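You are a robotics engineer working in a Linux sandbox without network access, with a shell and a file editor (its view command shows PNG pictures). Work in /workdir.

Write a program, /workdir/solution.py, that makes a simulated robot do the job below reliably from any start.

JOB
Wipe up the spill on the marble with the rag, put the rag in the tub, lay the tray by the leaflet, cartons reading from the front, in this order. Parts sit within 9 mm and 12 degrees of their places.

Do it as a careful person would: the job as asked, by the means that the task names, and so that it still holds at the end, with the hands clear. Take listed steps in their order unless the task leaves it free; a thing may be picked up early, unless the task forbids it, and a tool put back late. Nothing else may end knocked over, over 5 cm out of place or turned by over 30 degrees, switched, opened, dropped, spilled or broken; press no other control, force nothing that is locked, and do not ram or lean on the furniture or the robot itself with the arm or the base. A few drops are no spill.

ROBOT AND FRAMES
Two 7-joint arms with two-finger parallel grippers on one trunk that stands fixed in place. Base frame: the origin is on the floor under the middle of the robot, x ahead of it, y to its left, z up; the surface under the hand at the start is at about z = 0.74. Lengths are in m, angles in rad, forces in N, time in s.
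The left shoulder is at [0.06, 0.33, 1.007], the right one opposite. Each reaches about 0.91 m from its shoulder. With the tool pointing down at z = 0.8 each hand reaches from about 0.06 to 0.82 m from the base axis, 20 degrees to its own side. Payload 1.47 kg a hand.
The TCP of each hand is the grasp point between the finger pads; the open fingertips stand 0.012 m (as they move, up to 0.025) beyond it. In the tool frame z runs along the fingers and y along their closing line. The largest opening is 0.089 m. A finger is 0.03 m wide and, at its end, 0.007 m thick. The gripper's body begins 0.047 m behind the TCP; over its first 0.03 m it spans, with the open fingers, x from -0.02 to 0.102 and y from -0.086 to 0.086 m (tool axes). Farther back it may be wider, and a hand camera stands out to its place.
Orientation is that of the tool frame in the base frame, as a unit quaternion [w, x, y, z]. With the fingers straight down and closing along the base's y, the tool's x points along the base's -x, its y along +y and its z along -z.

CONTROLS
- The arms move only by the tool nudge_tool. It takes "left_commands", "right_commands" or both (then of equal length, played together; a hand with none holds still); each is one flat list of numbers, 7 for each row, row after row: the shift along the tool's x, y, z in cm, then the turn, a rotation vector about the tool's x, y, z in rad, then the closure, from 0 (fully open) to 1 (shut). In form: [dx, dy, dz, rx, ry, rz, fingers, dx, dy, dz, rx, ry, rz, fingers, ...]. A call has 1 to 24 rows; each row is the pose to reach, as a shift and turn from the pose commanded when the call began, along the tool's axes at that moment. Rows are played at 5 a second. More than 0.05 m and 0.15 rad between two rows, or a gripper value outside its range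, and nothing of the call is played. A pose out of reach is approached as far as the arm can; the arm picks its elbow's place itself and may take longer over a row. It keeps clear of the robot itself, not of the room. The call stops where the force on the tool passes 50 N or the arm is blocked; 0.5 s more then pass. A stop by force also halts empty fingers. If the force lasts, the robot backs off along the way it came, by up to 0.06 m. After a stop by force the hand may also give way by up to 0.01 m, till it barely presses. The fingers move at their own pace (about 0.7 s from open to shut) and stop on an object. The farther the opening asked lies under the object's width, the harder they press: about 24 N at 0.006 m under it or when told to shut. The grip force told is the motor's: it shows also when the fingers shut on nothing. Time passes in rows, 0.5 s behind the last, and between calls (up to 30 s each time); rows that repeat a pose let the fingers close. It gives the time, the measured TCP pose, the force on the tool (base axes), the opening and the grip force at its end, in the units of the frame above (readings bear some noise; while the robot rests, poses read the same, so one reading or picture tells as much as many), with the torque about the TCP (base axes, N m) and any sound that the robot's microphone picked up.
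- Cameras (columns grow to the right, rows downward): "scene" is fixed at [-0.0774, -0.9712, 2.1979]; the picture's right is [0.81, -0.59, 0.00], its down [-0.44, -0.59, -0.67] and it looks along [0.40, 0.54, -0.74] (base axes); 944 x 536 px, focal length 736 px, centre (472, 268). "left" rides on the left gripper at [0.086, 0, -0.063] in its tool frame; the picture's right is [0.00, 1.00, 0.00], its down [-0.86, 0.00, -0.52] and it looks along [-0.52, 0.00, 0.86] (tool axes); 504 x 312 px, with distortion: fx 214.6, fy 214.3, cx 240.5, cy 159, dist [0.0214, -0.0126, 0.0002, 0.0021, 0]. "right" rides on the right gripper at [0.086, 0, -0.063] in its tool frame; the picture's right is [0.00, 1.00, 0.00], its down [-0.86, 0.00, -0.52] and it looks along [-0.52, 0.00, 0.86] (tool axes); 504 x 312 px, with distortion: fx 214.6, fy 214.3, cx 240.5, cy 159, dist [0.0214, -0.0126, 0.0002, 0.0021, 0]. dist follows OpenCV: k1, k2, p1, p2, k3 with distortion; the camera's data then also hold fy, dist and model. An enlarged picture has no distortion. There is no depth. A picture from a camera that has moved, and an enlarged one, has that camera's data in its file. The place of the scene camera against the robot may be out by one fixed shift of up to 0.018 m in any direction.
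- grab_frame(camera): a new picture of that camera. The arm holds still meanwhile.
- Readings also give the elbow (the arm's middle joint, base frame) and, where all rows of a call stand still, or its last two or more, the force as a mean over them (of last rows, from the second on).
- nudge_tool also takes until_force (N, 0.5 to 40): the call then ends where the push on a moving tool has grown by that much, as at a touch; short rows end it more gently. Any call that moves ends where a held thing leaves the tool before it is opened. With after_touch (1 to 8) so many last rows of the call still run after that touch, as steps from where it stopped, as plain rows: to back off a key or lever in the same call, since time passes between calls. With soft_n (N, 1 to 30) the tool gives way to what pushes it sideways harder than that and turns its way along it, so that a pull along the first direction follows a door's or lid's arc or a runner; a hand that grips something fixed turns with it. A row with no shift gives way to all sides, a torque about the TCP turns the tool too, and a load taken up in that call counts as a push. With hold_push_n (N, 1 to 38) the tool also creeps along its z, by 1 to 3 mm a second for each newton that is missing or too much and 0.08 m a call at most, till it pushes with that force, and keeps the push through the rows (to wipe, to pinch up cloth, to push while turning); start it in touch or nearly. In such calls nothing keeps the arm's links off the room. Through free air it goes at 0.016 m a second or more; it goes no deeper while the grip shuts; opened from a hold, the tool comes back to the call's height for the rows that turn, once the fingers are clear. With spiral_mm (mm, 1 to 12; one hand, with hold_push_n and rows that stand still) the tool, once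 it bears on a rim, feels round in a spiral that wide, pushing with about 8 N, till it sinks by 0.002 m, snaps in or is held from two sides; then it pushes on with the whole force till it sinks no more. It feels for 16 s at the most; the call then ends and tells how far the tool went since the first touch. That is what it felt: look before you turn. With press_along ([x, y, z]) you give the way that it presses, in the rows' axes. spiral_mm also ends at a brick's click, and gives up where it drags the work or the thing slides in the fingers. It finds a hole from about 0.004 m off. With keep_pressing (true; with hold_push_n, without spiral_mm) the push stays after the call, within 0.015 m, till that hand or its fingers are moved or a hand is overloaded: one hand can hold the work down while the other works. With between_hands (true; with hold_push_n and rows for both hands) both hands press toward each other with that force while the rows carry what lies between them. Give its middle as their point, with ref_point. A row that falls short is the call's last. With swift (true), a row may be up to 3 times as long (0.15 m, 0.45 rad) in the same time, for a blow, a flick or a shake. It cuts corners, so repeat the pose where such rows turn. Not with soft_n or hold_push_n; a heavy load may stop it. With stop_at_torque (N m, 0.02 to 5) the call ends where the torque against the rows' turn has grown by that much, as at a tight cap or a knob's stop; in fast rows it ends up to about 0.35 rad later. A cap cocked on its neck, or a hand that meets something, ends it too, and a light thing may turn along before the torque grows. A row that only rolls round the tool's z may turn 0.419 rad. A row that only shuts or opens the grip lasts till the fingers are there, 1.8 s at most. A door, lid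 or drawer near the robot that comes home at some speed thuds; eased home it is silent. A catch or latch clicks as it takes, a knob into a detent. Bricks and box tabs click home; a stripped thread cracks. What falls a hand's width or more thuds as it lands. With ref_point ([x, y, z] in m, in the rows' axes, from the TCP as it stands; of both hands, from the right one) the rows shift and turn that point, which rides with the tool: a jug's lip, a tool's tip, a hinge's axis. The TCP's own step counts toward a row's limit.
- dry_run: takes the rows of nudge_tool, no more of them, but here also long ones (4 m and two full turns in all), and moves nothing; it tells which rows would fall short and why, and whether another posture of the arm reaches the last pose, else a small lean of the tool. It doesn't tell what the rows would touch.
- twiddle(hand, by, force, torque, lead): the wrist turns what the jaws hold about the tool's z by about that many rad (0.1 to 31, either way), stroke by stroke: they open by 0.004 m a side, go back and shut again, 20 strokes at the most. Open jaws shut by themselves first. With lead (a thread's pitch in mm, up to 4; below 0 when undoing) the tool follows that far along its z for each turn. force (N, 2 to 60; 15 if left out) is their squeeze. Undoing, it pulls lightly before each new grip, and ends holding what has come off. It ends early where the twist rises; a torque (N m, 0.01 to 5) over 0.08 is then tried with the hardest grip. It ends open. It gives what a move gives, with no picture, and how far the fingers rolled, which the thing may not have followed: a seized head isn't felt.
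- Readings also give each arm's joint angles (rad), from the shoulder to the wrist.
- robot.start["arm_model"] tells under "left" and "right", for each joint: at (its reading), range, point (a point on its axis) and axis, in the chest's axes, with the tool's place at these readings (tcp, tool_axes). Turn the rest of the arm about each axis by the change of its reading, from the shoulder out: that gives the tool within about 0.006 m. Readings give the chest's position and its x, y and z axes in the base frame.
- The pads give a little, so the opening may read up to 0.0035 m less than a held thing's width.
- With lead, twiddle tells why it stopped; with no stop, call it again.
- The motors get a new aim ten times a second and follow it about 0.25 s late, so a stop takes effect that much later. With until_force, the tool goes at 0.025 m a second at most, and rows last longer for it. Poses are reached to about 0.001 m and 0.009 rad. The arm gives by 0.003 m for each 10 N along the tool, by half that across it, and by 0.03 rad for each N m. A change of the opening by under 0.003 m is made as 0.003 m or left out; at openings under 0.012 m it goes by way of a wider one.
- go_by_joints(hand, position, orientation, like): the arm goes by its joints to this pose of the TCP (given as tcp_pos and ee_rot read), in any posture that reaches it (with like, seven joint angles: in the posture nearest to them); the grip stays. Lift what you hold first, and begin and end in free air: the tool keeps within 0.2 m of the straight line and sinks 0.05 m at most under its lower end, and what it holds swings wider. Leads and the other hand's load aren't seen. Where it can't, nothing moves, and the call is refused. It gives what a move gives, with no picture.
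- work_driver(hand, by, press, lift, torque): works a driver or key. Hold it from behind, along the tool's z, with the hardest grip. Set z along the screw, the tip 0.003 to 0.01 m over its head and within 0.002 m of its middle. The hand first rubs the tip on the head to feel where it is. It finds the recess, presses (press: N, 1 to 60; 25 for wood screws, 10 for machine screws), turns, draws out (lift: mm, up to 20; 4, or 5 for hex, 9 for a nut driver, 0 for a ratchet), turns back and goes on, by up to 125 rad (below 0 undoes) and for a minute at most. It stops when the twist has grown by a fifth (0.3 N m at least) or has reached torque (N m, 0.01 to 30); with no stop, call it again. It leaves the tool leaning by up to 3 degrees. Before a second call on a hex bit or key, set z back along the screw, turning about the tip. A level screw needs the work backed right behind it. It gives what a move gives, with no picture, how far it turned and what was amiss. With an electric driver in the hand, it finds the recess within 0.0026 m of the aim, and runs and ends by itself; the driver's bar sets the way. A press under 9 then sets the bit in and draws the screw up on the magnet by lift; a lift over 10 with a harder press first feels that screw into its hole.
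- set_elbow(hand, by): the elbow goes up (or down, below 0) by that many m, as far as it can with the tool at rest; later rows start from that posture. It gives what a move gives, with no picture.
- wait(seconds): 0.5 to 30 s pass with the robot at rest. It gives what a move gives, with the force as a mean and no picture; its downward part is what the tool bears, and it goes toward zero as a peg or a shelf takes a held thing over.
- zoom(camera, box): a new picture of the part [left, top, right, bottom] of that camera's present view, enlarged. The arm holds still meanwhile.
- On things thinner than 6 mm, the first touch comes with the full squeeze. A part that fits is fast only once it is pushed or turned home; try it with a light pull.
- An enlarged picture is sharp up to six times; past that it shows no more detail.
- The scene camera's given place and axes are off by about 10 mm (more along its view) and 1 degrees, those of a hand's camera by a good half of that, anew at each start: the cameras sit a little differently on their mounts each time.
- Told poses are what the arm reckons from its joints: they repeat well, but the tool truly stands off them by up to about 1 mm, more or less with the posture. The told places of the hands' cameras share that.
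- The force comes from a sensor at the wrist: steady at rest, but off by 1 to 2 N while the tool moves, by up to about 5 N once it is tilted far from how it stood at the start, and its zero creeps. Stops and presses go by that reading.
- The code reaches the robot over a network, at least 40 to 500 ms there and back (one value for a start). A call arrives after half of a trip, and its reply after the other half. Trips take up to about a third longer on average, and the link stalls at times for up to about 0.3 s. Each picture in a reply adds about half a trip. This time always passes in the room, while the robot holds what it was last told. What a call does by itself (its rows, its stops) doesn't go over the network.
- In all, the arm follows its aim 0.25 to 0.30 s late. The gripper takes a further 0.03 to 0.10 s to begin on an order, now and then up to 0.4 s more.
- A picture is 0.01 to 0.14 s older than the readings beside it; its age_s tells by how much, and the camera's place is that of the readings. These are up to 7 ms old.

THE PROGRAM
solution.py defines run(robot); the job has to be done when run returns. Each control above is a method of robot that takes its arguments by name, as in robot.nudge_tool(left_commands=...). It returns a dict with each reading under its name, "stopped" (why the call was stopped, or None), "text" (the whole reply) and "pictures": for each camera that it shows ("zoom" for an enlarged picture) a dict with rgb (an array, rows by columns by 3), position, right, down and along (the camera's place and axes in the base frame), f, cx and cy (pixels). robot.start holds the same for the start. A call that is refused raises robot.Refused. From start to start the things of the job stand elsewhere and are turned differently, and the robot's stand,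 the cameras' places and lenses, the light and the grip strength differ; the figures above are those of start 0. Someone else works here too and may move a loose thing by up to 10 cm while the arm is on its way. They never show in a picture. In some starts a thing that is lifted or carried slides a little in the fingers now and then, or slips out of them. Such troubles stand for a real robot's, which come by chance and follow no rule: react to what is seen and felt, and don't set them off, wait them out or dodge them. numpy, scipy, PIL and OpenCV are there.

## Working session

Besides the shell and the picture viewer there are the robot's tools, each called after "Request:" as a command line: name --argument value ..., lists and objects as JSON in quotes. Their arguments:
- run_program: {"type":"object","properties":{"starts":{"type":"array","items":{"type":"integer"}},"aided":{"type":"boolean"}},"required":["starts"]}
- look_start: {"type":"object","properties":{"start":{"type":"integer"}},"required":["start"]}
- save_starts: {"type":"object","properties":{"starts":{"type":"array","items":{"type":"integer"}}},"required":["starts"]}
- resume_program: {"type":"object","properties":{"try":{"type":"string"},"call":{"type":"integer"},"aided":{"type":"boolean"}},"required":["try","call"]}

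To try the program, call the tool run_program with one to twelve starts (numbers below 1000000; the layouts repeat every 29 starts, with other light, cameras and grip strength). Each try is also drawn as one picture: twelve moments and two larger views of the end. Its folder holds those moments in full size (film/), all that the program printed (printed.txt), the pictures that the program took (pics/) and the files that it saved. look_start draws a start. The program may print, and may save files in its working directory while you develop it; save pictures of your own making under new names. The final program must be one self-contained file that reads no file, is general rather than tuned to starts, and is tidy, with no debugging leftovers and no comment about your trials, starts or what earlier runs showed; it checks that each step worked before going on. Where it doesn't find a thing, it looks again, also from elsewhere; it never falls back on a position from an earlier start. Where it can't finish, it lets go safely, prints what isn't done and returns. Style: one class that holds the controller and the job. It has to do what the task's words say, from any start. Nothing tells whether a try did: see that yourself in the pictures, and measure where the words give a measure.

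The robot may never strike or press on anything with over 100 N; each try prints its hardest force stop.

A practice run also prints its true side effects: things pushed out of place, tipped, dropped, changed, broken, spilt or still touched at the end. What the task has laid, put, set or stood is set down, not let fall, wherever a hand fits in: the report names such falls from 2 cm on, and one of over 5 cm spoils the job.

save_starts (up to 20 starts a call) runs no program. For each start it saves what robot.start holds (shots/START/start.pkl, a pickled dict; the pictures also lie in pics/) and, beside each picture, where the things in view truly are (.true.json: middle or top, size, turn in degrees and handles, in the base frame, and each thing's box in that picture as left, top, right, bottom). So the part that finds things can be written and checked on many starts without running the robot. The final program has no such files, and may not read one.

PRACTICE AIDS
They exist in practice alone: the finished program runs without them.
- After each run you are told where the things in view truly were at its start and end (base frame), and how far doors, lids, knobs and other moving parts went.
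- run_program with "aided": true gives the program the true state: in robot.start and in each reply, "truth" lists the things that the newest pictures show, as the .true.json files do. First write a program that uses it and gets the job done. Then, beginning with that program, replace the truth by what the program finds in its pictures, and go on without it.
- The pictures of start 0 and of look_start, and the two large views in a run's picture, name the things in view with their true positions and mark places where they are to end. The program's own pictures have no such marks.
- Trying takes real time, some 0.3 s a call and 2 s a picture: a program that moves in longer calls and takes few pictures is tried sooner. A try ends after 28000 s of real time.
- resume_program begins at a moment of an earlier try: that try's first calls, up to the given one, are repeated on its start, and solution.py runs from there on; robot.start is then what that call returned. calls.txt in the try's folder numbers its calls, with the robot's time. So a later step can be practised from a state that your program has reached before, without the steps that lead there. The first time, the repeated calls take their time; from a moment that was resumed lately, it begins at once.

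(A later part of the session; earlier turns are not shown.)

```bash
        area = painted(view, apply(self.things[name] if pose is None else pose, HULL[KIND[name]])) & view.valid
        return colour_mask(view, name, 2)[area].mean() if area.sum() > 20 else 1.0

    def refresh(self, view, *left_out):
        """Notices the things in a view that are no longer where they were."""
        for name, known in self.obstacles("leaflet", *left_out).items():
            slack = {"rag": 0.025}.get(name, 0.008) + 0.015 * np.linalg.norm(known[:3, 3] - view.position)
            seen = [pose for pose, _ in self.sightings(view, name, 0.8) if share_seen(view, extent(name, pose)) > 0.85]
            if seen and all(gap(pose, known) > slack for pose in seen) and self.locate(view, name):
                continue
            if not seen and share_seen(view, extent(name, known)) > 0.9 and self.backing(view, name) < 0.05:
                self.missed.add(name)

    def views_of(self, target, reach, hand=None):
        """Takes a hand's camera to one place after another from which it sees a point; yields the views."""
        hands = [self.held.hand] if self.held else [hand] if hand else sorted(
            SIDE, key=lambda h: np.linalg.norm(target - SHOULDER[h]) + 0.15 * (h in self.parked))
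        for hand in hands:
            for pose in viewpoints(hand, np.asarray(target), reach, 0.6 if self.held else 0.0):
                tools = frames([pose])
                points = carried(tools, self.hand_points(hand))
                if (np.isfinite(strain(hand, tools)[0]) and points[..., 2].min() > TABLE + 0.075
                        and clearance(points, self.obstacles())[0] > 0.025):
                    self.travel(hand, pose)
                    if not self.held and self.opening(hand) < 0.08:
                        self.jaws(hand, WIDEST)
                    yield self.snap(hand)

    def look_at(self, name, hand=None, tries=4):
        """Looks for a thing where it was last seen, from several sides if need be; gives the view that showed it."""
        reach = 0.36 if self.held else {"tray": 0.32, "tub": 0.3, "long": 0.27, "rag": 0.27}.get(KIND[name], 0.24)
        for view in itertools.islice(self.views_of(self.things[name][:3, 3], reach, hand), tries):
            self.refresh(view, name)
            if self.locate(view, name):
                return view
        return None

    def find(self, name, hand=None):
        """Measures a thing anew, searching the whole table if it has to; gives the view that showed it."""
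        view = self.look_at(name, hand) if name in self.things else None
        if view:
            return view
        for y, x in itertools.product((0.1, 0.4, -0.25), (0.5, 0.72)):
            for view in itertools.islice(self.views_of(np.array([x, y, TABLE]), 0.42), 2):
                if self.locate(view, name):
                    return self.look_at(name, hand) or view
        raise RuntimeError(f"the {name} is nowhere to be seen")

    def find_missed(self):
        for name in sorted(self.missed):
            if name in self.missed:
                self.find(name)

    def survey(self):
        """Sets up both hands' cameras on the marble and finds all things."""
        self.station("right", np.array([0.38, -0.48, 1.06, PI, 0.0]))
        self.parked.add("right")
        views = []
        for hand, y in (("left", 0.25), ("right", -0.2)):
            self.park("left" if hand == "right" else "right")
            views += self.set_up_camera(hand, y)
            views.append(self.view_from(hand, (0.7, y, 1.2), PI, 0.55))
            if "leaflet" not in self.things:
                self.look_for_leaflet(views, hand, y)
            for name in KIND:
                if name not in self.things and name != "leaflet":
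                    self.locate(views[-1], name)
        for view in views:
            self.bare |= sample(morph(view.valid & (view.saturation < 0.08) & (view.shade > 0.6), cv2.MORPH_ERODE, 3),
                                project(view, self.spots)) > 0.9
        for name in KIND.keys() - self.things.keys():
            hints = [(agreement * share_seen(view, extent(name, pose)), pose)
                     for view in views for pose, agreement in self.sightings(view, name, 0.3)]
            if hints:
                self.things[name] = max(hints, key=lambda hint: hint[0])[1]
            self.missed.add(name)
        self.find_missed()
        self.spill = max((self.wet_points(view, 0.4, largest=True) for view in views), key=len)

    def view_from(self, hand, camera, yaw, lean):
        pose = np.array([0, 0, 0, yaw, lean], float)
        pose[:3] = camera - apply(tool_frame(pose), CAMERA)
        self.station(hand, pose)
        return self.snap(hand)

    def set_up_camera(self, hand, y):
        """Learns how a hand's camera sits and how it shows colours; gives the views that it took for that."""
        views = []
        for stations in (((0.45, 1.06, 0.5), (0.46, 1.12, 1.0), (0.45, 1.06, 1.5)),
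                         ((0.42, 1.04, 1.25), (0.42, 1.04, 0.75))):
            views += [self.view_from(hand, (x, y, z), turn * PI, 0.3) for x, z, turn in stations]
            white = marble_colour(views)
            mount, left_over = calibrate([add_colours(view, white) for view in views], (0.5, y))
            if left_over < 0.0006:
                self.mount[hand], self.white[hand] = mount, white
                return [remount(view, mount) for view in views]
        raise RuntimeError(f"the {hand} camera's pictures of the marble do not agree")

    def look_for_leaflet(self, views, hand, y):
        for shift in (-0.2, 0.15, None):
            pose = find_leaflet(views[-1:])
            if pose is not None:
                self.things["leaflet"] = pose
                return
            if shift is None:
                raise RuntimeError("the leaflet is nowhere to be seen")
            views.append(self.view_from(hand, (0.62, y + shift, 1.2), PI, 0.8))

    def wet_points(self, view, saturation, largest=False):
        """Points of the marble, 4 mm apart, that a view shows in the spill's colour."""
        hue, spread, _ = COLOUR["spill"]
        mask = view.valid & (abs(wrap(view.hue - hue, 360)) < spread + 4) & (view.saturation > saturation)
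        for name, pose in self.obstacles("leaflet").items():
            mask &= ~morph(painted(view, extent(name, pose)), cv2.MORPH_DILATE, 1 + int(4 * millimetre(view, pose)))
        found = []
        for blob in blobs(morph(mask, cv2.MORPH_OPEN, 1), 12):
            points = np.unique(np.round(unproject(view, pixels_of(filled(blob)), TABLE) / 0.004), axis=0) * 0.004
            if self.on_table(view, points.mean(0)) and np.ptp(points, axis=0).max() < 0.25:
                found.append(points)
        if largest:
            found = sorted(found, key=len)[-1:]
        return np.concatenate(found + [np.zeros((0, 3))])

    # ---- moving things

    def plan(self, name, start, goals, things):
        """The best hand and grip to take a thing from start to one of the goals; None if there is none."""
        best = None
        for hand in SIDE:
            taking, picks = grip_costs(hand, name, start, things)
            taking += [grip.cost + 0.5 * (hand in self.parked) for grip in GRIPS[KIND[name]]]
            for goal in goals if np.isfinite(taking).any() else ():
                leaving, places = grip_costs(hand, name, goal, things)
                k = (taking + leaving).argmin()
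                if taking[k] + leaving[k] < (best.cost if best else np.inf):
                    best = SimpleNamespace(cost=taking[k] + leaving[k], hand=hand, grip=GRIPS[KIND[name]][k],
                                           pick=picks[k], place=places[k], goal=goal)
        return best

    def free_spots(self, name, keep_out):
        """Spots of dry marble with room for a thing and the fingers, away from the points in keep_out."""
        room = np.full(len(self.spots), 0.15)
        for other, pose in self.obstacles(name).items():
            x, y, _ = apply(np.linalg.inv(frame(pose[:3, 3], yaw_of(pose))), self.spots).T
            room = np.minimum(room, footprint_distance(KIND[other], x, y) - 0.03 * (other == "leaflet" or lying(pose)))
        for point in np.r_[keep_out, self.spill[::5]]:
            room = np.minimum(room, np.linalg.norm(self.spots[:, :2] - point[:2], axis=1))
        room -= np.linalg.norm(SIZE[KIND[name]][:2]) / 2
        free = self.bare & (room > 0.025)
        return self.spots[free], room[free]

    def plan_aside(self, name, goal, keep_out):
        """A plan that sets a thing on a free spot, if it can be on one from where it then gets to its goal."""
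        start, things = self.things[name], self.obstacles(name)
        spots, room = self.free_spots(name, keep_out)
        costs = (np.linalg.norm(spots[:, :2] - start[:2, 3], axis=1) + np.linalg.norm(spots[:, :2] - goal[:2, 3], axis=1)
                 + 2 * np.linalg.norm(spots[:, :2] - (0.45, 0.05), axis=1) - 5 * np.minimum(room, 0.06))
        tried, plans = [], []
        for spot in spots[np.argsort(costs)]:
            if len(tried) < 8 and all(np.linalg.norm(spot - other) > 0.06 for other in tried):
                tried.append(spot)
                yaws = (0,) if KIND[name] == "bottle" else np.arange(8) * PI / 4
                stops = [(resting(name, spot, yaw), 0) for yaw in yaws]
                if lying(start):
                    stops += [(frame((*spot[:2], TABLE + 0.0115), yaw, PI / 2), 20) for yaw in np.arange(4) * PI / 2]
                for stop, extra in stops:
                    first = self.plan(name, start, [stop], things)
                    if first and lying(stop):
                        second = self.plan(name, stop, [resting(name, spot)], things)
                    else:
                        second = first and self.plan(name, stop, [goal], things)
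                    if first:
                        plans.append((first.cost + extra + (second.cost if second else 30) + 0.3 * len(tried), first))
                if plans and min(cost for cost, _ in plans) < 8:
                    break
        return min(plans, key=lambda plan: plan[0])[1] if plans else None

    def in_the_way(self, name, goal):
        """A loose part that lies on a thing's goal, or keeps the fingers from the thing or the goal."""
        others = [other for other in self.obstacles(name) if other in PLACES]
        for other in others:
            if distance(other, self.things[other], rim_points(name, goal, 0.004)).min() < 0.003 or gap(goal, self.things[other]) < 0.02:
                return other
        for pose in (self.things[name], goal):
            def approachable(*gone):
                return any(np.isfinite(grip_costs(hand, name, pose, self.obstacles(name, *gone))[0]).any() for hand in SIDE)
            if not approachable():
                near = sorted(others, key=lambda other: distance(other, self.things[other], rim_points(name, pose)).min())
                return next((other for other in near[:4] if approachable(other)), near[0])
        return None

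    def pick(self, name, plan):
        """Takes a thing as planned; False if it isn't there or isn't caught."""
        hand, grip, before = plan.hand, plan.grip, self.things[name]
        self.travel(hand, raised(plan.pick, 0.09))
        view = self.snap(hand)
        self.refresh(view, name)
        if not self.locate(view, name) and self.backing(view, name) < 0.3:
            return False
        now = self.things[name]
        turned = 0 if KIND[name] == "bottle" and not lying(now) else wrap(yaw_of(now) - yaw_of(before))
        if gap(now, before) > 0.006 or abs(turned) > 0.1 or lying(now) != lying(before):
            return False
        shift = frame(now[:3, 3], turned) @ frame(-before[:3, 3])
        grasp = tool_pose(shift @ tool_frame(plan.pick))
        sides = np.arange(0.0025, 0.0086, 0.0005)
        room = [clearance(carried(frames([grasp]), gripper_points(grip.width + 2 * side)), self.obstacles(name))[0]
                for side in sides]
        self.jaws(hand, grip.width + 2 * sides[np.argmax(np.minimum(sides, room))])
        top = extent(name, now)[:, 2].max() + tip_length(grip.width) + 0.015 * np.sin(abs(grasp[4])) + 0.006
        self.glide(hand, [raised(grasp, top - grasp[2])], step=0.02)
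        if self.backing(self.snap(hand), name) < 0.3 or self.lower(hand, grasp, force=4, step=0.004):
            self.rise(hand, 0.09)
            return False
        self.jaws(hand, max(0.0, grip.width - 0.008))
        if abs(self.opening(hand) - grip.width + 0.001) > 0.004:
            self.jaws(hand, max(self.opening(hand), grip.width) + 0.008)
            self.rise(hand, 0.09)
            return False
        inside = np.linalg.inv(grip.tool)
        self.held = SimpleNamespace(hand=hand, name=name, width=grip.width, least=grip.width - 0.0055, pose=inside,
                                    points=rim_points(name, inside))
        return True

    def put(self, plan):
        """Carries the thing in the hand to the plan's goal and sets it down there."""
        hand, name, place = plan.hand, self.held.name, plan.place
        self.rise(hand, 0.035)
        self.snap(hand)
        self.travel(hand, raised(place, 0.032))
        self.snap(hand)
        self.glide(hand, [raised(place, 0.02)], step=0.02)
        self.lower(hand, raised(place, 0.004), step=0.004) or self.lower(hand, raised(place, -0.008), step=0.0015)
        self.snap(hand)
        self.jaws(hand, self.held.width + 0.005)
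        self.things[name], self.held = plan.goal, None
        self.rise(hand, 0.08)

    def carry_out(self, name, plan):
        """Moves a thing as planned and sees where it ends; a thing that slips is looked for."""
        try:
            if self.pick(name, plan):
                self.put(plan)
        except RuntimeError as trouble:
            print(trouble)
            self.let_go()
        self.find(name)

    def place_of(self, name):
        tray = self.things["tray"]
        return resting(name, apply(tray, (*PLACES[name], 0)), yaw_of(tray), TABLE + TRAY_FLOOR)

    def sits(self, name, shift, turn):
        pose, place = self.things[name], self.place_of(name)
        straight = KIND[name] == "bottle" or abs(wrap(yaw_of(pose) - yaw_of(place))) < np.radians(turn)
        return name not in self.missed and gap(pose, place) < shift and straight and not lying(pose)

    def set_aside(self, name, keep_out):
        """Moves a part to a free spot, away from the points in keep_out."""
        self.find(name)
        for _ in range(4):
            plan = self.plan_aside(name, self.place_of(name), keep_out)
            if plan is None:
                break
            self.carry_out(name, plan)
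            if gap(self.things[name], plan.goal) < 0.015:
                return
        raise RuntimeError(f"the {name} could not be moved out of the way")

    def lay(self, name):
        """Brings a part to its place on the tray."""
        self.find_missed()
        self.find(name)
        for attempt in range(10):
            if self.sits(name, *((0.004, 4) if attempt < 4 else (0.007, 9))):
                return
            self.find_missed()
            goal = self.place_of(name)
            blocker = self.in_the_way(name, goal)
            if blocker:
                self.set_aside(blocker, np.r_[rim_points(name, goal), rim_points(name, self.things[name])])
                self.find(name)
                continue
            plan = (not lying(self.things[name]) and self.plan(name, self.things[name], [goal], self.obstacles(name))
                    or self.plan_aside(name, goal, np.zeros((0, 3))))
            if plan is None:
                break
            self.carry_out(name, plan)
        raise RuntimeError(f"the {name} could not be brought to its place")

    # ---- the rag

    def take_rag(self):
        """Pinches the rag up by its middle."""
        for _ in range(4):
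            self.find("rag")
            rag, things = self.things["rag"], self.obstacles("rag")
            hand = min(SIDE, key=lambda h: np.linalg.norm(rag[:3, 3] - SHOULDER[h]))
            yaw = PI + wrap(yaw_of(rag), PI / 2)
            poses = [np.array([rag[0, 3] + dx, rag[1, 3] + dy, TABLE + 0.02, yaw + turn, lean])
                     for lean, (dx, dy), turn in itertools.product((0, 0.25), ((0, 0), (0.02, 0), (-0.02, 0), (0, 0.02), (0, -0.02)),
                                                                   (0, PI / 2, -PI / 2))]
            tools = frames(poses)
            can = np.isfinite(strain(hand, tools)) & (clearance(carried(tools, gripper_points(0.075)), things) > 0.006)
            pose = poses[can.argmax()]
            self.travel(hand, raised(pose, 0.1))
            self.jaws(hand, 0.075)
            if self.backing(self.snap(hand), "rag") < 0.5:
                continue
            self.glide(hand, [raised(pose, 0.035)], step=0.02)
            self.lower(hand, raised(pose, -0.008), force=4, step=0.004)
            self.play(hand, [self.pose(hand)] * 6, hold_push_n=6)
            self.play(hand, [self.pose(hand)] * 10, list(np.minimum(np.linspace(0.25, 1.35, 10), 1)), hold_push_n=6)
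            self.held = SimpleNamespace(hand=hand, name="rag", width=0.02, least=0.002, pose=np.eye(4),
                                        points=block(np.linspace(-0.07, 0.07, 9), np.linspace(-0.055, 0.055, 7), (0.0, 0.04, 0.08)))
            self.rise(hand, 0.12)
            if self.holding():
                return
            self.let_go()
        raise RuntimeError("the rag could not be picked up")

    def look_at_spill(self, saturation):
        """Measures what there is of the spill; the view must show all of where it was."""
        middle = (self.spill.min(0) + self.spill.max(0)) / 2
        area = middle + circle(np.linalg.norm(self.spill - middle, axis=1).max() + 0.025, 0)
        for view in self.views_of(middle, 0.36 if self.held else 0.28):
            if share_seen(view, area) > 0.98:
                self.refresh(view)
                points = self.wet_points(self.zoom(view, area), saturation)
                return points[np.linalg.norm(points - middle, axis=1) < 0.12]
        raise RuntimeError("the spill can't be seen from anywhere")

    def rub(self, points):
        """Wipes twice over these points, in lanes side by side, with the rag in the hand."""
        hand = self.held.hand
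        low, high = points[:, 0].min(), points[:, 0].max()
        lanes = max(2, int(np.ceil((high - low) / 0.028)))
        track = []
        for k, x in enumerate(low + (np.arange(lanes) + 0.5) * (high - low) / lanes):
            near = points[abs(points[:, 0] - x) < max(0.022, abs(points[:, 0] - x).min() + 0.001), 1]
            ys = np.arange(near.min() - 0.008, near.max() + 0.014, 0.012)
            poses = np.array([(x, y, TABLE + 0.03, PI, 0) for y in ys[::(-1) ** k]])
            room = clearance(carried(frames(poses), gripper_points(0.02)), self.obstacles())
            track += list(poses[room >= min(0.015, room.max())])
        self.travel(hand, raised(track[0], 0.1))
        self.glide(hand, [raised(track[0], 0.03)], step=0.02)
        self.lower(hand, raised(track[0], -0.005), force=4, step=0.004)
        track += track[::-1]
        track = [pose for a, b in zip(track, track[1:]) for pose in between(a, b, 0.015)]
        for first in range(0, len(track), 24):
            height = self.pose(hand)[2]
            self.play(hand, [raised(pose, height - pose[2]) for pose in track[first:first + 24]], hold_push_n=8)
            if not self.holding():
                raise RuntimeError("the rag slipped out of the hand")
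        self.rise(hand, 0.1)

    def clear_for_wiping(self):
        """Moves the parts that the rag could brush against."""
        for _ in range(2 * len(PLACES)):
            self.find_missed()
            zone = np.concatenate([self.spill[::3] + shift for shift in block((-0.04, 0.04), (-0.03, 0.03), (0,))])
            near = [name for name in PLACES if distance(name, self.things[name], zone).min() < 0.035]
            if not near:
                return
            self.set_aside(near[0], np.r_[zone[::4], self.tray_sweep()])

    def wipe(self):
        if not len(self.spill):
            raise RuntimeError("the spill is nowhere to be seen")
        self.clear_for_wiping()
        self.spill = wet = self.look_at_spill(0.25)
        for _ in range(7):
            try:
                if not self.held:
                    self.clear_for_wiping()
                    self.take_rag()
                self.rub(wet)
                wet = self.look_at_spill(0.13)
            except RuntimeError as trouble:
                print(trouble)
                self.let_go()
            if len(wet) < 3:
                self.spill = np.zeros((0, 3))
                return
        raise RuntimeError("the marble is still wet")

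    def rag_in_tub(self):
        return self.within("tub", self.things["rag"][:2, 3], -0.04) and "rag" not in self.missed

    def stow_rag(self):
        for _ in range(4):
            try:
                if not self.held:
                    self.take_rag()
                hand = self.held.hand
                self.find("tub", hand)
                tub = self.things["tub"]
                poses = [tool_pose(frame((*tub[:2, 3], TABLE + 0.02), yaw_of(tub) + turn, PI + lean) @ frame((0, 0, -0.025)))
                         for lean, turn in itertools.product((0, 0.2, 0.4, 0.6), np.arange(4) * PI / 2)]
                costs = strain(hand, frames([raised(pose, 0.12) for pose in poses])) + [pose[4] for pose in poses]
                pose = poses[costs.argmin()]
                self.travel(hand, raised(pose, 0.11))
                self.glide(hand, [raised(pose, 0.03)], step=0.015)
                self.lower(hand, raised(pose, -0.015), step=0.004)
            except RuntimeError as trouble:
                print(trouble)
            self.let_go()
            self.find("rag")
            if self.rag_in_tub():
                return
        raise RuntimeError("the rag could not be put in the tub")

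    # ---- the tray

    def tray_skew(self):
        return wrap(yaw_of(self.things["tray"]) - FRONT, PI)

    def tray_sweep(self):
        """Points round the room that the tray needs to be turned square, if it isn't."""
        if abs(self.tray_skew()) < SKEW:
            return np.zeros((0, 3))
        return self.things["tray"][:3, 3] + np.r_[circle(0.16, 0), circle(0.12, 0)]

    def plan_tray(self):
        """How to slide the tray square to the robot: the cheapest way, with the parts that must first be moved."""
        tray, things = self.things["tray"], self.obstacles("tray", "rag")
        feet = {name: rim_points(name, pose, 0.02) for name, pose in things.items()}
        start = np.array([*tray[:2, 3], yaw_of(tray)])

        def room(track, points):
            x, y = np.moveaxis(points[None, :, :2] - track[:, None, :2], -1, 0)
            c, s = np.cos(track[:, 2:]), np.sin(track[:, 2:])
            return footprint_distance("tray", c * x + s * y, c * y - s * x).min(1)

        ways = []
        turns = [turn for turn in -self.tray_skew() + np.array([0, PI, -PI]) if abs(turn) < 2.0]
        for (dx, dy, turn), shift_first in itertools.product(block(*[np.arange(-6, 7) * 0.015] * 2, turns), (False, True)):
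            end = start + (dx, dy, turn)
            corners = [start, start + (dx, dy, 0), end] if shift_first else [start, end]
            track = np.concatenate([np.linspace(a, b, 14) for a, b in zip(corners, corners[1:])])
            if track[:, 0].min() < min(0.49, start[0]) or end[0] > 0.66:
                continue
            rooms = {name: room(track, points) for name, points in feet.items()}
            blockers = [name for name, r in rooms.items() if r.min() < min(0.008, r[0] - 0.001)]
            tight = sum(max(0.0, 0.025 - r[-1]) for name, r in rooms.items() if name not in blockers)
            if all(name in PLACES for name in blockers):
                cost = 5 * len(blockers) + 20 * np.hypot(dx, dy) + abs(turn) + 60 * tight + 8 * np.hypot(*end[:2] - (0.56, 0.1))
                ways.append((cost, corners, track, blockers))
        for _, corners, track, blockers in sorted(ways, key=lambda way: way[0])[:40]:
            poses = np.array([resting("tray", step, step[2]) for step in track])
            others, best = self.obstacles("tray", *blockers), (np.inf,)
            for hand, grip in itertools.product(SIDE, GRIPS["tray"]):
                tools = poses @ grip.tool
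                cost = grip.cost + max(strain(hand, tools).max(), strain(hand, frame((0, 0, 0.09)) @ tools).max())
                if cost < best[0] and clearance(carried(tools, gripper_points(0.022)), others).min() > 0.003:
                    best = (cost, hand, grip)
            if len(best) > 1:
                return SimpleNamespace(hand=best[1], grip=best[2], pick=tool_pose(tray @ best[2].tool), track=poses,
                                       blockers=blockers)
        return None

    def square_tray(self):
        """Turns the tray, if need be, so that a long side faces the robot and is its front."""
        for _ in range(8):
            self.find_missed()
            self.find("tray")
            plan = self.plan_tray() if abs(self.tray_skew()) > SKEW else None
            if plan is None:
                break
            if plan.blockers:
                self.set_aside(plan.blockers[0], np.concatenate([rim_points("tray", pose, 0.04) for pose in plan.track[::3]]))
            elif self.pick("tray", plan):
                self.slide_tray(plan)
        if abs(self.tray_skew()) > PI / 4:
            raise RuntimeError("the tray could not be turned to face the front")
        self.things["tray"] = resting("tray", self.things["tray"][:2, 3], FRONT + self.tray_skew())

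    def slide_tray(self, plan):
        poses = [self.pose(plan.hand)]
        for pose in plan.track:
            poses += between(poses[-1], unwound(plan.hand, tool_pose(pose @ plan.grip.tool)), 0.015, 0.08)
        self.play(plan.hand, poses[1:])
        tray = self.tool(plan.hand) @ self.held.pose
        self.things["tray"], self.held = resting("tray", tray[:2, 3], yaw_of(tray)), None
        self.jaws(plan.hand, 0.018)
        self.rise(plan.hand, 0.09)

    def lay_tray(self):
        """Lays the parts in the leaflet's order, then looks the whole over and mends what is amiss."""
        self.square_tray()
        amiss = list(PLACES)
        for _ in range(4):
            for name in amiss:
                self.lay(name)
                print(f"the {name} is in its place")
            view = self.find("tray")
            for name in PLACES:
                if not self.locate(view, name):
                    self.find(name)
            amiss = [name for name in PLACES if not self.sits(name, 0.007, 9)]
            if not amiss:
                return
        raise RuntimeError("still out of place: " + ", ".join(amiss))

    def run(self):
        steps = [("finding the things", self.survey), ("wiping up the spill", self.wipe),
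                 ("putting the rag in the tub", self.stow_rag), ("laying the tray", self.lay_tray)]
        try:
            while steps:
                steps[0][1]()
                print("done:", steps.pop(0)[0])
        except (RuntimeError, self.robot.Refused) as trouble:
            print(f"stopped, because {trouble}; not done:", ", ".join(title for title, _ in steps))
        try:
            self.let_go()
            for hand in SIDE:
                self.park(hand)
        except (RuntimeError, self.robot.Refused) as trouble:
            print(f"the hands are not parked, because {trouble}")


def run(robot):
    TrayJob(robot).run()
E
sed -i 's|^# Coloured patches of the leaflet|SKEW = np.radians(20)                                                        # a tray turned farther is set square\n# Coloured patches of the leaflet|' src/a_head.py
cat > dev/spy.py <<'E'


# ======== development wrapper ========
import pickle, time as _time, traceback
_TN = {'tray': 'guest tray', 'tub': 'tub', 'rag': 'rag', 'leaflet': 'leaflet'}
def _tn(n): return _TN.get(n, n + (' bottle' if KIND[n] == 'bottle' else ' carton'))
class Spy(TrayJob):
    def __init__(self, robot):
        super().__init__(robot); self.truth = {}; self.n = 0; self.log = []; self.t0 = _time.time()
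        self.note(self.state)
    def note(self, reply):
        for t in reply.get('truth') or []: self.truth[t['name']] = t
    def say(self, *a):
        print('[%d %.0fs]' % (self.n, self.state['time_s']), *a, file=self.__dict__.setdefault('fh', open('spy.txt', 'w')) if 'fh' not in self.__dict__ else self.fh, flush=True)
    def call(self, control, **a):
        try: r = super().call(control, **a)
        except self.robot.Refused as e:
            self.say('REFUSED', control, str(e)[:150]); raise
        self.n += 1; self.note(r)
        if r.get('stopped') and 'until_force' not in a: self.say('STOP', r['stopped'])
        if 'sound' in r['text'].lower() or 'thud' in r['text']: self.say('SOUND', [l for l in r['text'].split('\n') if 'ound' in l or 'thud' in l])
        if control in ('grab_frame', 'zoom'):
            h = a['camera']; p = dict(list(r['pictures'].values())[0]); p.pop('rgb')
            self.log.append(dict(n=self.n, pic=p, hand=h, tool=self.tool(h), opening=self.opening(h), truth=dict(self.truth), things=dict(self.things),
                                 held=self.held and dict(vars(self.held)), where=[f.name for f in traceback.extract_stack()[-9:-1]]))
        return r
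    def err(self, name, pose=None):
        t = self.truth.get(_tn(name)); pose = self.things[name] if pose is None else pose
        if not t: return 'at %s %.0f' % (pose[:3, 3].round(3), np.degrees(yaw_of(pose)))
        c = np.array(t.get('centre', t.get('top')))
        y = np.degrees(wrap(yaw_of(pose) - np.radians(t.get('yaw', 0)), PI if name in ('tray', 'tub') else 2 * PI)) if KIND[name] not in ('bottle', 'rag') else 0
        return 'at %s err %s %.1f tilt %s%s' % (pose[:2, 3].round(3), ((pose[:2, 3] - c[:2]) * 1000).round(1), y, t.get('tilt'), ' LYING' if lying(pose) else '')
    def locate(self, view, name):
        ok = super().locate(view, name)
        self.say('  locate', view.hand, name, self.err(name) if ok else 'NO'); return ok
    def set_up_camera(self, hand, y):
        r = super().set_up_camera(hand, y); self.say('camera', hand, len(r), (self.mount[hand] * 1000).round(1), self.white[hand].round()); return r
    def look_for_leaflet(self, *a):
        super().look_for_leaflet(*a); self.say('leaflet', self.err('leaflet'))
    def pick(self, name, plan):
        self.say('pick', name, plan.hand, plan.pick.round(3), '->', getattr(plan, 'place', np.zeros(0)).round(3), 'cost %.1f' % getattr(plan, 'cost', 0))
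        ok = super().pick(name, plan); self.say('  picked', ok, self.opening(plan.hand), self.state[plan.hand + '_joint angles']); return ok
    def lower(self, hand, pose, force=3.0, step=0.003):
        r = super().lower(hand, pose, force, step)
        if r: self.say('  touch %.1f above aim' % ((self.pose(hand)[2] - pose[2]) * 1000), 'z %.4f' % self.pose(hand)[2], self.state[hand + '_wrist_force'])
        return r
    def look_at_spill(self, s):
        r = super().look_at_spill(s); self.say('spill', len(r), (r.min(0).round(3), r.max(0).round(3)) if len(r) else ''); return r
    def find(self, name, hand=None):
        self.say(' find', name, 'missed' if name in self.missed else ''); return super().find(name, hand)
    def swing(self, hand, pose):
        self.say('  swing', hand); return super().swing(hand, pose)
    def report(self):
        tr = self.truth.get('guest tray')
        if not tr: return
        out = []
        yaw = FRONT + wrap(np.radians(tr['yaw']) - FRONT, PI); T = resting('tray', tr['centre'], yaw)
        for n, xy in PLACES.items():
            t = self.truth.get(_tn(n))
            if t:
                d = (apply(np.linalg.inv(T), t['centre'])[:2] - xy) * 1000
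                out.append('%s %.0f,%.0f %s t%s' % (n[:6], *d, '' if KIND[n] == 'bottle' else '%.0f' % np.degrees(wrap(np.radians(t['yaw']) - yaw)), t['tilt']))
        print('TRUE', tr['yaw'], ' | '.join(out))
def run(robot):
    job = Spy(robot)
    try: job.run()
    finally:
        job.report(); print('calls', job.n, 'pics', len(job.log), 'sim', job.state['time_s'], 'real %.0f' % (_time.time() - job.t0))
        pickle.dump(dict(log=job.log, mount=job.mount, white=job.white), open('log.pkl', 'wb'))
E
cat > mk.sh <<'E'
#!/bin/sh
cd /workdir; cat src/a_head.py src/b_see.py src/c_geom.py src/d_job.py > dev/sol.py
cp dev/sol.py solution.py; [ "$1" = final ] || cat dev/spy.py >> solution.py
python -c "import solution" && wc -l dev/sol.py
E
chmod +x mk.sh; ./mk.sh
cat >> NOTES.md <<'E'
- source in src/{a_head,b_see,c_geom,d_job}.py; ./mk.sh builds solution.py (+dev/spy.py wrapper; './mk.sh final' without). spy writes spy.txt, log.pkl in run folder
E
```

```text
1416 dev/sol.py
```

Request:
run_program --starts '[1,0,9]' --aided true

```text
start 1: the program ran to its end; ended at 825 s after 376 calls; force stops 0; side effects: none; picture: runs/012_start1/film.png
truly, at the start (base frame, m): rag middle [0.558, -0.202, 0.751], its own corners [[0.521, -0.137, 0.743], [0.513, -0.154, 0.745], [0.494, -0.154, 0.743], [0.511, -0.141, 0.758]], 30% lying open; tub top [0.728, -0.25, 0.744], turned -90.0 degrees; guest tray middle [0.617, 0.202, 0.748], turned -87.0 degrees; dental kit carton middle [0.44, 0.47, 0.749], turned -119.0 degrees; comb carton middle [0.572, 0.536, 0.749], turned -62.0 degrees; soap carton middle [0.754, 0.559, 0.749], turned 164.0 degrees; shower cap carton middle [0.674, 0.414, 0.749], turned -93.0 degrees; sewing kit carton middle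 [0.757, 0.433, 0.749], turned -111.0 degrees; shampoo bottle middle [0.77, 0.229, 0.769], turned 53.0 degrees; conditioner bottle middle [0.756, 0.037, 0.769], turned 91.0 degrees; bath gel bottle middle [0.723, -0.004, 0.769], turned 18.0 degrees; tub middle [0.728, -0.25, 0.76], turned -90.0 degrees
truly, at the end (base frame, m): rag middle [0.377, -0.158, 0.762], its own corners [[0.384, -0.176, 0.757], [0.374, -0.175, 0.743], [0.379, -0.236, 0.762], [0.359, -0.224, 0.755]], 23% lying open; tub top [0.728, -0.25, 0.744], turned -90.0 degrees; guest tray middle [0.617, 0.202, 0.748], turned -87.0 degrees; dental kit carton middle [0.44, 0.47, 0.749], turned -119.0 degrees; comb carton middle [0.572, 0.536, 0.749], turned -62.0 degrees; soap carton middle [0.754, 0.559, 0.749], turned 164.0 degrees; shower cap carton middle [0.674, 0.414, 0.749], turned -93.0 degrees; sewing kit carton middle [0.757, 0.433, 0.749], turned -111.0 degrees; shampoo bottle middle [0.77, 0.229, 0.769], turned 53.0 degrees; conditioner bottle middle [0.756, 0.037, 0.769], turned 91.0 degrees; bath gel bottle middle [0.723, -0.004, 0.769], turned 18.0 degrees
done: finding the things
the spill can't be seen from anywhere
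the spill can't be seen from anywhere
the spill can't be seen from anywhere
the spill can't be seen from anywhere
the spill can't be seen from anywhere
the spill can't be seen from anywhere
the spill can't be seen from anywhere
stopped, because the marble is still wet; not done: wiping up the spill, putting the rag in the tub, laying the tray
TRUE -87.0 dental -299,-154 -32 t0 | comb -358,28 25 t0 | sewing -312,108 -24 t0 | shower -231,24 -6 t0 | soap -304,111 -109 t0 | bath g 317,143  t0 | condit 278,130  t0 | shampo 87,106  t0
calls 376 pics 117 sim 824.9 real 4230

start 0: the program ran to its end; ended at 1131 s after 485 calls; force stops 0; side effects: none; picture: runs/012_start0/film.png
truly, at the start (base frame, m): rag middle [0.558, -0.302, 0.751], its own corners [[0.521, -0.237, 0.743], [0.513, -0.254, 0.745], [0.494, -0.254, 0.743], [0.511, -0.241, 0.758]], 30% lying open; tub top [0.728, -0.35, 0.744], turned -90.0 degrees; guest tray middle [0.599, 0.097, 0.748], turned -80.0 degrees; dental kit carton middle [0.454, 0.406, 0.749], turned -102.0 degrees; comb carton middle [0.56, 0.385, 0.749], turned -86.0 degrees; soap carton middle [0.778, 0.484, 0.749], turned 116.0 degrees; shower cap carton middle [0.664, 0.344, 0.749], turned -73.0 degrees; sewing kit carton middle [0.679, 0.44, 0.749], turned -52.0 degrees; shampoo bottle middle [0.672, -0.165, 0.769], turned -137.0 degrees; conditioner bottle middle [0.585, -0.106, 0.769], turned -84.0 degrees; bath gel bottle middle [0.68, -0.094, 0.769], turned 9.0 degrees; leaflet middle [0.852, 0.148, 0.873], turned -87.0 degrees
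truly, at the end (base frame, m): rag middle [0.36, -0.224, 0.761], its own corners [[0.349, -0.213, 0.747], [0.361, -0.26, 0.746], [0.331, -0.296, 0.744], [0.323, -0.282, 0.744]], 25% lying open; tub top [0.728, -0.35, 0.744], turned -90.0 degrees; guest tray middle [0.599, 0.097, 0.748], turned -80.0 degrees; dental kit carton middle [0.454, 0.406, 0.749], turned -102.0 degrees; comb carton middle [0.56, 0.385, 0.749], turned -86.0 degrees; soap carton middle [0.778, 0.484, 0.749], turned 116.0 degrees; shower cap carton middle [0.664, 0.344, 0.749], turned -73.0 degrees; sewing kit carton middle [0.679, 0.44, 0.749], turned -52.0 degrees; shampoo bottle middle [0.439, -0.039, 0.769], turned -117.0 degrees; conditioner bottle middle [0.418, 0.121, 0.769], turned -84.0 degrees; bath gel bottle middle [0.439, 0.04, 0.769], turned 29.0 degrees
done: finding the things
the bath gel slipped out of the hand
the spill can't be seen from anywhere
the spill can't be seen from anywhere
the spill can't be seen from anywhere
the spill can't be seen from anywhere
the spill can't be seen from anywhere
the spill can't be seen from anywhere
the spill can't be seen from anywhere
stopped, because the marble is still wet; not done: wiping up the spill, putting the rag in the tub, laying the tray
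TRUE -80.0 dental -351,-80 -22 t0 | comb -312,67 -6 t0 | sewing -413,94 28 t0 | shower -254,63 7 t0 | soap -305,199 -164 t0 | bath g 134,-119  t0 | condit 51,-174  t0 | shampo 212,-229  t0
calls 485 pics 170 sim 1130.5 real 4574

start 9: the program ran to its end; ended at 1008 s after 412 calls; force stops 0; side effects: none; picture: runs/012_start9/film.png
truly, at the start (base frame, m): rag middle [0.558, -0.302, 0.751], its own corners [[0.521, -0.237, 0.743], [0.513, -0.254, 0.745], [0.494, -0.254, 0.743], [0.511, -0.241, 0.758]], 30% lying open; tub top [0.731, -0.303, 0.744], turned -83.0 degrees; guest tray middle [0.542, 0.134, 0.748], turned -2.0 degrees; dental kit carton middle [0.418, 0.328, 0.749], turned -126.0 degrees; comb carton middle [0.571, 0.404, 0.749], turned -102.0 degrees; soap carton middle [0.722, 0.513, 0.749], turned -57.0 degrees; shower cap carton middle [0.726, 0.282, 0.749], turned -62.0 degrees; sewing kit carton middle [0.674, 0.43, 0.749], turned -81.0 degrees; shampoo bottle middle [0.644, -0.046, 0.769], turned -161.0 degrees; conditioner bottle middle [0.796, -0.096, 0.769], turned 82.0 degrees; bath gel bottle middle [0.703, -0.061, 0.769], turned 97.0 degrees; tub middle [0.731, -0.303, 0.76], turned -83.0 degrees
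truly, at the end (base frame, m): rag middle [0.377, -0.234, 0.758], its own corners [[0.327, -0.241, 0.743], [0.381, -0.216, 0.743], [0.357, -0.304, 0.756], [0.328, -0.298, 0.744]], 27% lying open; guest tray middle [0.542, 0.134, 0.748], turned -2.0 degrees; dental kit carton middle [0.418, 0.328, 0.749], turned -126.0 degrees; comb carton middle [0.571, 0.404, 0.749], turned -102.0 degrees; soap carton middle [0.722, 0.513, 0.749], turned -57.0 degrees; shower cap carton middle [0.726, 0.282, 0.749], turned -62.0 degrees; sewing kit carton middle [0.674, 0.43, 0.749], turned -81.0 degrees; shampoo bottle middle [0.403, -0.06, 0.769], turned -140.0 degrees; conditioner bottle middle [0.796, -0.096, 0.769], turned 82.0 degrees; bath gel bottle middle [0.703, -0.061, 0.769], turned 97.0 degrees
done: finding the things
the spill can't be seen from anywhere
the spill can't be seen from anywhere
the spill can't be seen from anywhere
the spill can't be seen from anywhere
the spill can't be seen from anywhere
the spill can't be seen from anywhere
the spill can't be seen from anywhere
stopped, because the marble is still wet; not done: wiping up the spill, putting the rag in the tub, laying the tray
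TRUE -2.0 dental -153,198 -124 t0 | comb -2,326 -100 t0 | sewing 33,256 -79 t0 | shower 157,110 -60 t0 | soap 212,341 -55 t0 | bath g 274,-141  t0 | condit 368,-221  t0 | shampo -26,-247  t0
calls 412 pics 139 sim 1007.9 real 4574
```

```bash
cd /workdir && head -120 runs/012_start0/spy.txt | cut -c1-200
```

```text
[0 0s]   swing right
[1 3s]   swing left
[3 6s]   swing left
[5 10s]   swing left
[7 14s] camera left 3 [ -2.5   0.2 -11.1  -8.7 -12.1  33.4] [137. 137. 128.]
[7 14s]   swing left
[9 19s] leaflet at [0.85  0.147] err [-2. -1.] -1.6 tilt 0
[10 19s]   locate left tray at [0.597 0.102] err [-2.5  5. ] -1.5 tilt 0
[10 19s]   locate left tub NO
[11 19s]   locate left rag NO
[12 19s]   locate left dental kit NO
[13 19s]   locate left comb NO
[14 19s]   locate left sewing kit at [0.685 0.443] err [6.4 3.5] -1.8 tilt 0
[15 19s]   locate left shower cap at [0.668 0.348] err [3.6 3.6] -1.5 tilt 0
[16 19s]   locate left soap at [0.785 0.485] err [7.2 1.2] -0.6 tilt 0
[17 19s]   locate left bath gel at [ 0.672 -0.092] err [-8.4  2.2] 0.0 tilt 0
[18 19s]   locate left conditioner at [ 0.577 -0.1  ] err [-8.3  5.8] 0.0 tilt 0
[19 19s]   locate left shampoo at [ 0.662 -0.162] err [-9.8  3.3] 0.0 tilt 0
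[21 35s]   swing right
[23 39s]   swing right
[25 43s]   swing right
[27 47s] camera right 3 [ -1.8   1.5   4.7   3.6 -11.2  11.7] [157. 140. 123.]
[27 47s]   swing right
[30 52s]   locate right tub at [ 0.726 -0.35 ] err [-1.5 -0.1] -0.8 tilt 0
[31 52s]   locate right rag at [ 0.554 -0.301] err [-3.9  1.3] 0.0 tilt None
[31 52s]   locate right dental kit NO
[31 52s]   locate right comb NO
[31 52s]  find comb missed
[35 63s]   locate left comb at [0.561 0.385] err [1.1 0. ] -1.1 tilt 0
[35 63s]  find dental kit missed
[38 67s]   locate left dental kit NO
[41 72s]   locate left dental kit NO
[44 79s]   locate left dental kit NO
[47 84s]   locate left dental kit NO
[49 89s]   locate left dental kit NO
[52 93s]   locate left dental kit at [0.464 0.404] err [ 9.9 -2.1] -1.9 tilt 0
[57 100s]   locate left dental kit NO
[60 106s]   locate left dental kit NO
[63 113s]   locate left dental kit NO
[66 118s]   locate left dental kit NO
[66 118s]  find bath gel 
[69 125s]   locate left bath gel at [ 0.681 -0.095] err [ 0.5 -1. ] 0.0 tilt 0
[69 125s] pick bath gel left [ 0.675 -0.09   0.786  2.443  0.45 ] -> [0.432 0.04  0.786 3.142 0.45 ] cost 0.2
[72 129s]   locate left bath gel at [ 0.681 -0.094] err [0.8 0.3] 0.0 tilt 0
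[77 141s]   picked True 0.0225 [0.436, 0.916, 0.199, 1.398, -0.223, 0.396, 0.014]
[80 145s] STOP stopped in row 5 (left hand): the held thing left the tool; the commanded pose is now the measured one
[82 149s]  find bath gel missed
[86 153s]   locate left bath gel at [ 0.662 -0.09 ] err [ 0.7 -2.3] 0.0 tilt 0
[86 153s] pick bath gel left [ 0.655 -0.088  0.786  2.793  0.45 ] -> [0.432 0.04  0.786 3.142 0.45 ] cost 0.2
[89 157s]   locate left bath gel at [ 0.662 -0.088] err [1.2 0.3] 0.0 tilt 0
[94 168s]   picked True 0.0227 [0.661, 0.85, -0.049, 1.489, -0.244, 0.38, 0.499]
[101 180s]   touch 7.9 above aim z 0.7855 [0.0, -0.3, -0.3]
[104 184s]  find bath gel 
[108 189s]   locate left bath gel at [0.44 0.04] err [ 1.2 -0.1] 0.0 tilt 0
[108 189s]  find conditioner 
[111 193s]   locate left shampoo at [ 0.673 -0.168] err [ 0.5 -3. ] 0.0 tilt 0
[112 193s]   locate left conditioner at [ 0.586 -0.106] err [0.8 0. ] 0.0 tilt 0
[112 193s] pick conditioner left [ 0.582 -0.106  0.787  3.142  0.25 ] -> [0.416 0.12  0.787 3.142 0.25 ] cost 0.1
[115 199s]   locate left conditioner at [ 0.585 -0.106] err [ 0.2 -0. ] 0.0 tilt 0
[120 210s]   picked True 0.0227 [1.286, 0.981, -0.766, 1.436, 0.623, 0.794, 0.426]
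[127 223s]   touch 8.5 above aim z 0.7873 [0.0, 0.1, 0.0]
[130 228s]  find conditioner 
[134 232s]   locate left conditioner at [0.419 0.12 ] err [ 1.  -0.6] 0.0 tilt 0
[134 232s]  find shampoo 
[138 239s]   locate left shampoo at [ 0.673 -0.165] err [ 1.4 -0.4] 0.0 tilt 0
[138 239s] pick shampoo left [ 0.665 -0.159  0.784  2.443  0.65 ] -> [ 0.43  -0.036  0.784  2.793  0.65 ] cost 0.5
[141 243s]   locate left shampoo at [ 0.674 -0.164] err [2.1 0.8] 0.0 tilt 0
[146 255s]   picked True 0.0227 [1.098, 1.107, -0.572, 1.276, 1.171, 0.358, -0.742]
[153 268s]   touch 8.1 above aim z 0.7839 [-0.5, 0.3, 0.1]
[156 272s]  find shampoo 
[160 276s]   locate left shampoo at [ 0.44 -0.04] err [ 1.3 -0.7] 0.0 tilt 0
[164 286s] spill 416 (array([ 0.512, -0.2  ,  0.74 ]), array([ 0.596, -0.1  ,  0.74 ]))
[164 286s]  find rag 
[167 290s]   locate right rag at [ 0.556 -0.304] err [-2.3 -2. ] 0.0 tilt None
[172 301s]   touch 20.6 above aim z 0.7726 [-0.4, 0.2, 2.6]
[178 317s]   touch 16.8 above aim z 0.7818 [0.0, 0.4, 2.6]
[203 393s]   touch 26.4 above aim z 0.7864 [-0.2, 0.6, 1.9]
[205 397s]  find rag missed
[210 406s]   locate right rag at [ 0.369 -0.242] err [ 1.4 -4.6] 0.0 tilt None
[210 406s]  find rag 
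[213 409s]   locate right rag at [ 0.371 -0.239] err [ 2.9 -2.2] 0.0 tilt None
[218 421s]   touch 19.7 above aim z 0.7717 [-0.3, 0.4, 2.8]
[224 437s]   touch 15.5 above aim z 0.7805 [0.1, 0.8, 2.1]
[250 515s]   touch 20.2 above aim z 0.7802 [0.1, 0.7, 2.1]
[252 519s]  find rag missed
[257 528s]   locate right rag at [ 0.369 -0.234] err [ 6.7 -6.4] 0.0 tilt None
[257 528s]  find rag 
[260 531s]   locate right rag at [ 0.368 -0.234] err [ 6.3 -5.8] 0.0 tilt None
[265 543s]   touch 19.4 above aim z 0.7714 [0.2, 0.3, 2.6]
[271 559s]   touch 17.0 above aim z 0.7820 [0.5, 0.4, 2.2]
[294 632s]   touch 22.9 above aim z 0.7829 [-0.2, 0.5, 1.6]
[296 636s]  find rag missed
[301 646s]   locate right rag at [ 0.369 -0.235] err [ 2.2 -8.6] 0.0 tilt None
[301 646s]  find rag 
[304 649s]   locate right rag at [ 0.369 -0.234] err [ 2.2 -8. ] 0.0 tilt None
[309 660s]   touch 22.5 above aim z 0.7745 [0.3, 0.3, 2.5]
[315 676s]   touch 21.6 above aim z 0.7866 [0.3, 1.0, 1.9]
[341 754s]   touch 28.2 above aim z 0.7882 [-0.1, 0.3, 0.9]
[343 758s]  find rag missed
[348 767s]   locate right rag at [ 0.351 -0.239] err [ -1.7 -11.1] 0.0 tilt None
[348 767s]  find rag 
[351 770s]   locate right rag at [ 0.352 -0.239] err [ -1.3 -10.6] 0.0 tilt None
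[356 782s]   touch 27.2 above aim z 0.7792 [-1.0, 1.7, 6.0]
[363 800s]   touch 23.3 above aim z 0.7883 [-0.2, 0.6, 2.3]
[389 878s]   touch 27.9 above aim z 0.7879 [-0.1, 1.3, 1.7]
[391 882s]  find rag missed
[396 890s]   locate right rag at [ 0.368 -0.238] err [-0.4 -0.8] 0.0 tilt None
[396 890s]  find rag 
[399 894s]   locate right rag at [ 0.367 -0.237] err [-0.6 -0.2] 0.0 tilt None
[404 906s]   touch 18.2 above aim z 0.7702 [-0.4, 0.4, 2.4]
[410 922s]   touch 13.2 above aim z 0.7782 [-0.9, 0.7, 2.4]
[435 1000s]   touch 21.3 above aim z 0.7813 [-0.2, 1.1, 1.5]
[437 1004s]  find rag missed
[442 1013s]   locate right rag at [ 0.376 -0.24 ] err [ 4.3 -7.3] 0.0 tilt None
[442 1013s]  find rag 
[445 1016s]   locate right rag at [ 0.376 -0.238] err [ 4.5 -5.3] 0.0 tilt None
[450 1028s]   touch 20.9 above aim z 0.7729 [0.4, 0.1, 2.5]
[456 1045s]   touch 17.5 above aim z 0.7825 [0.1, 0.3, 2.1]
[482 1123s]   touch 22.5 above aim z 0.7825 [-0.6, 0.7, 1.2]
```

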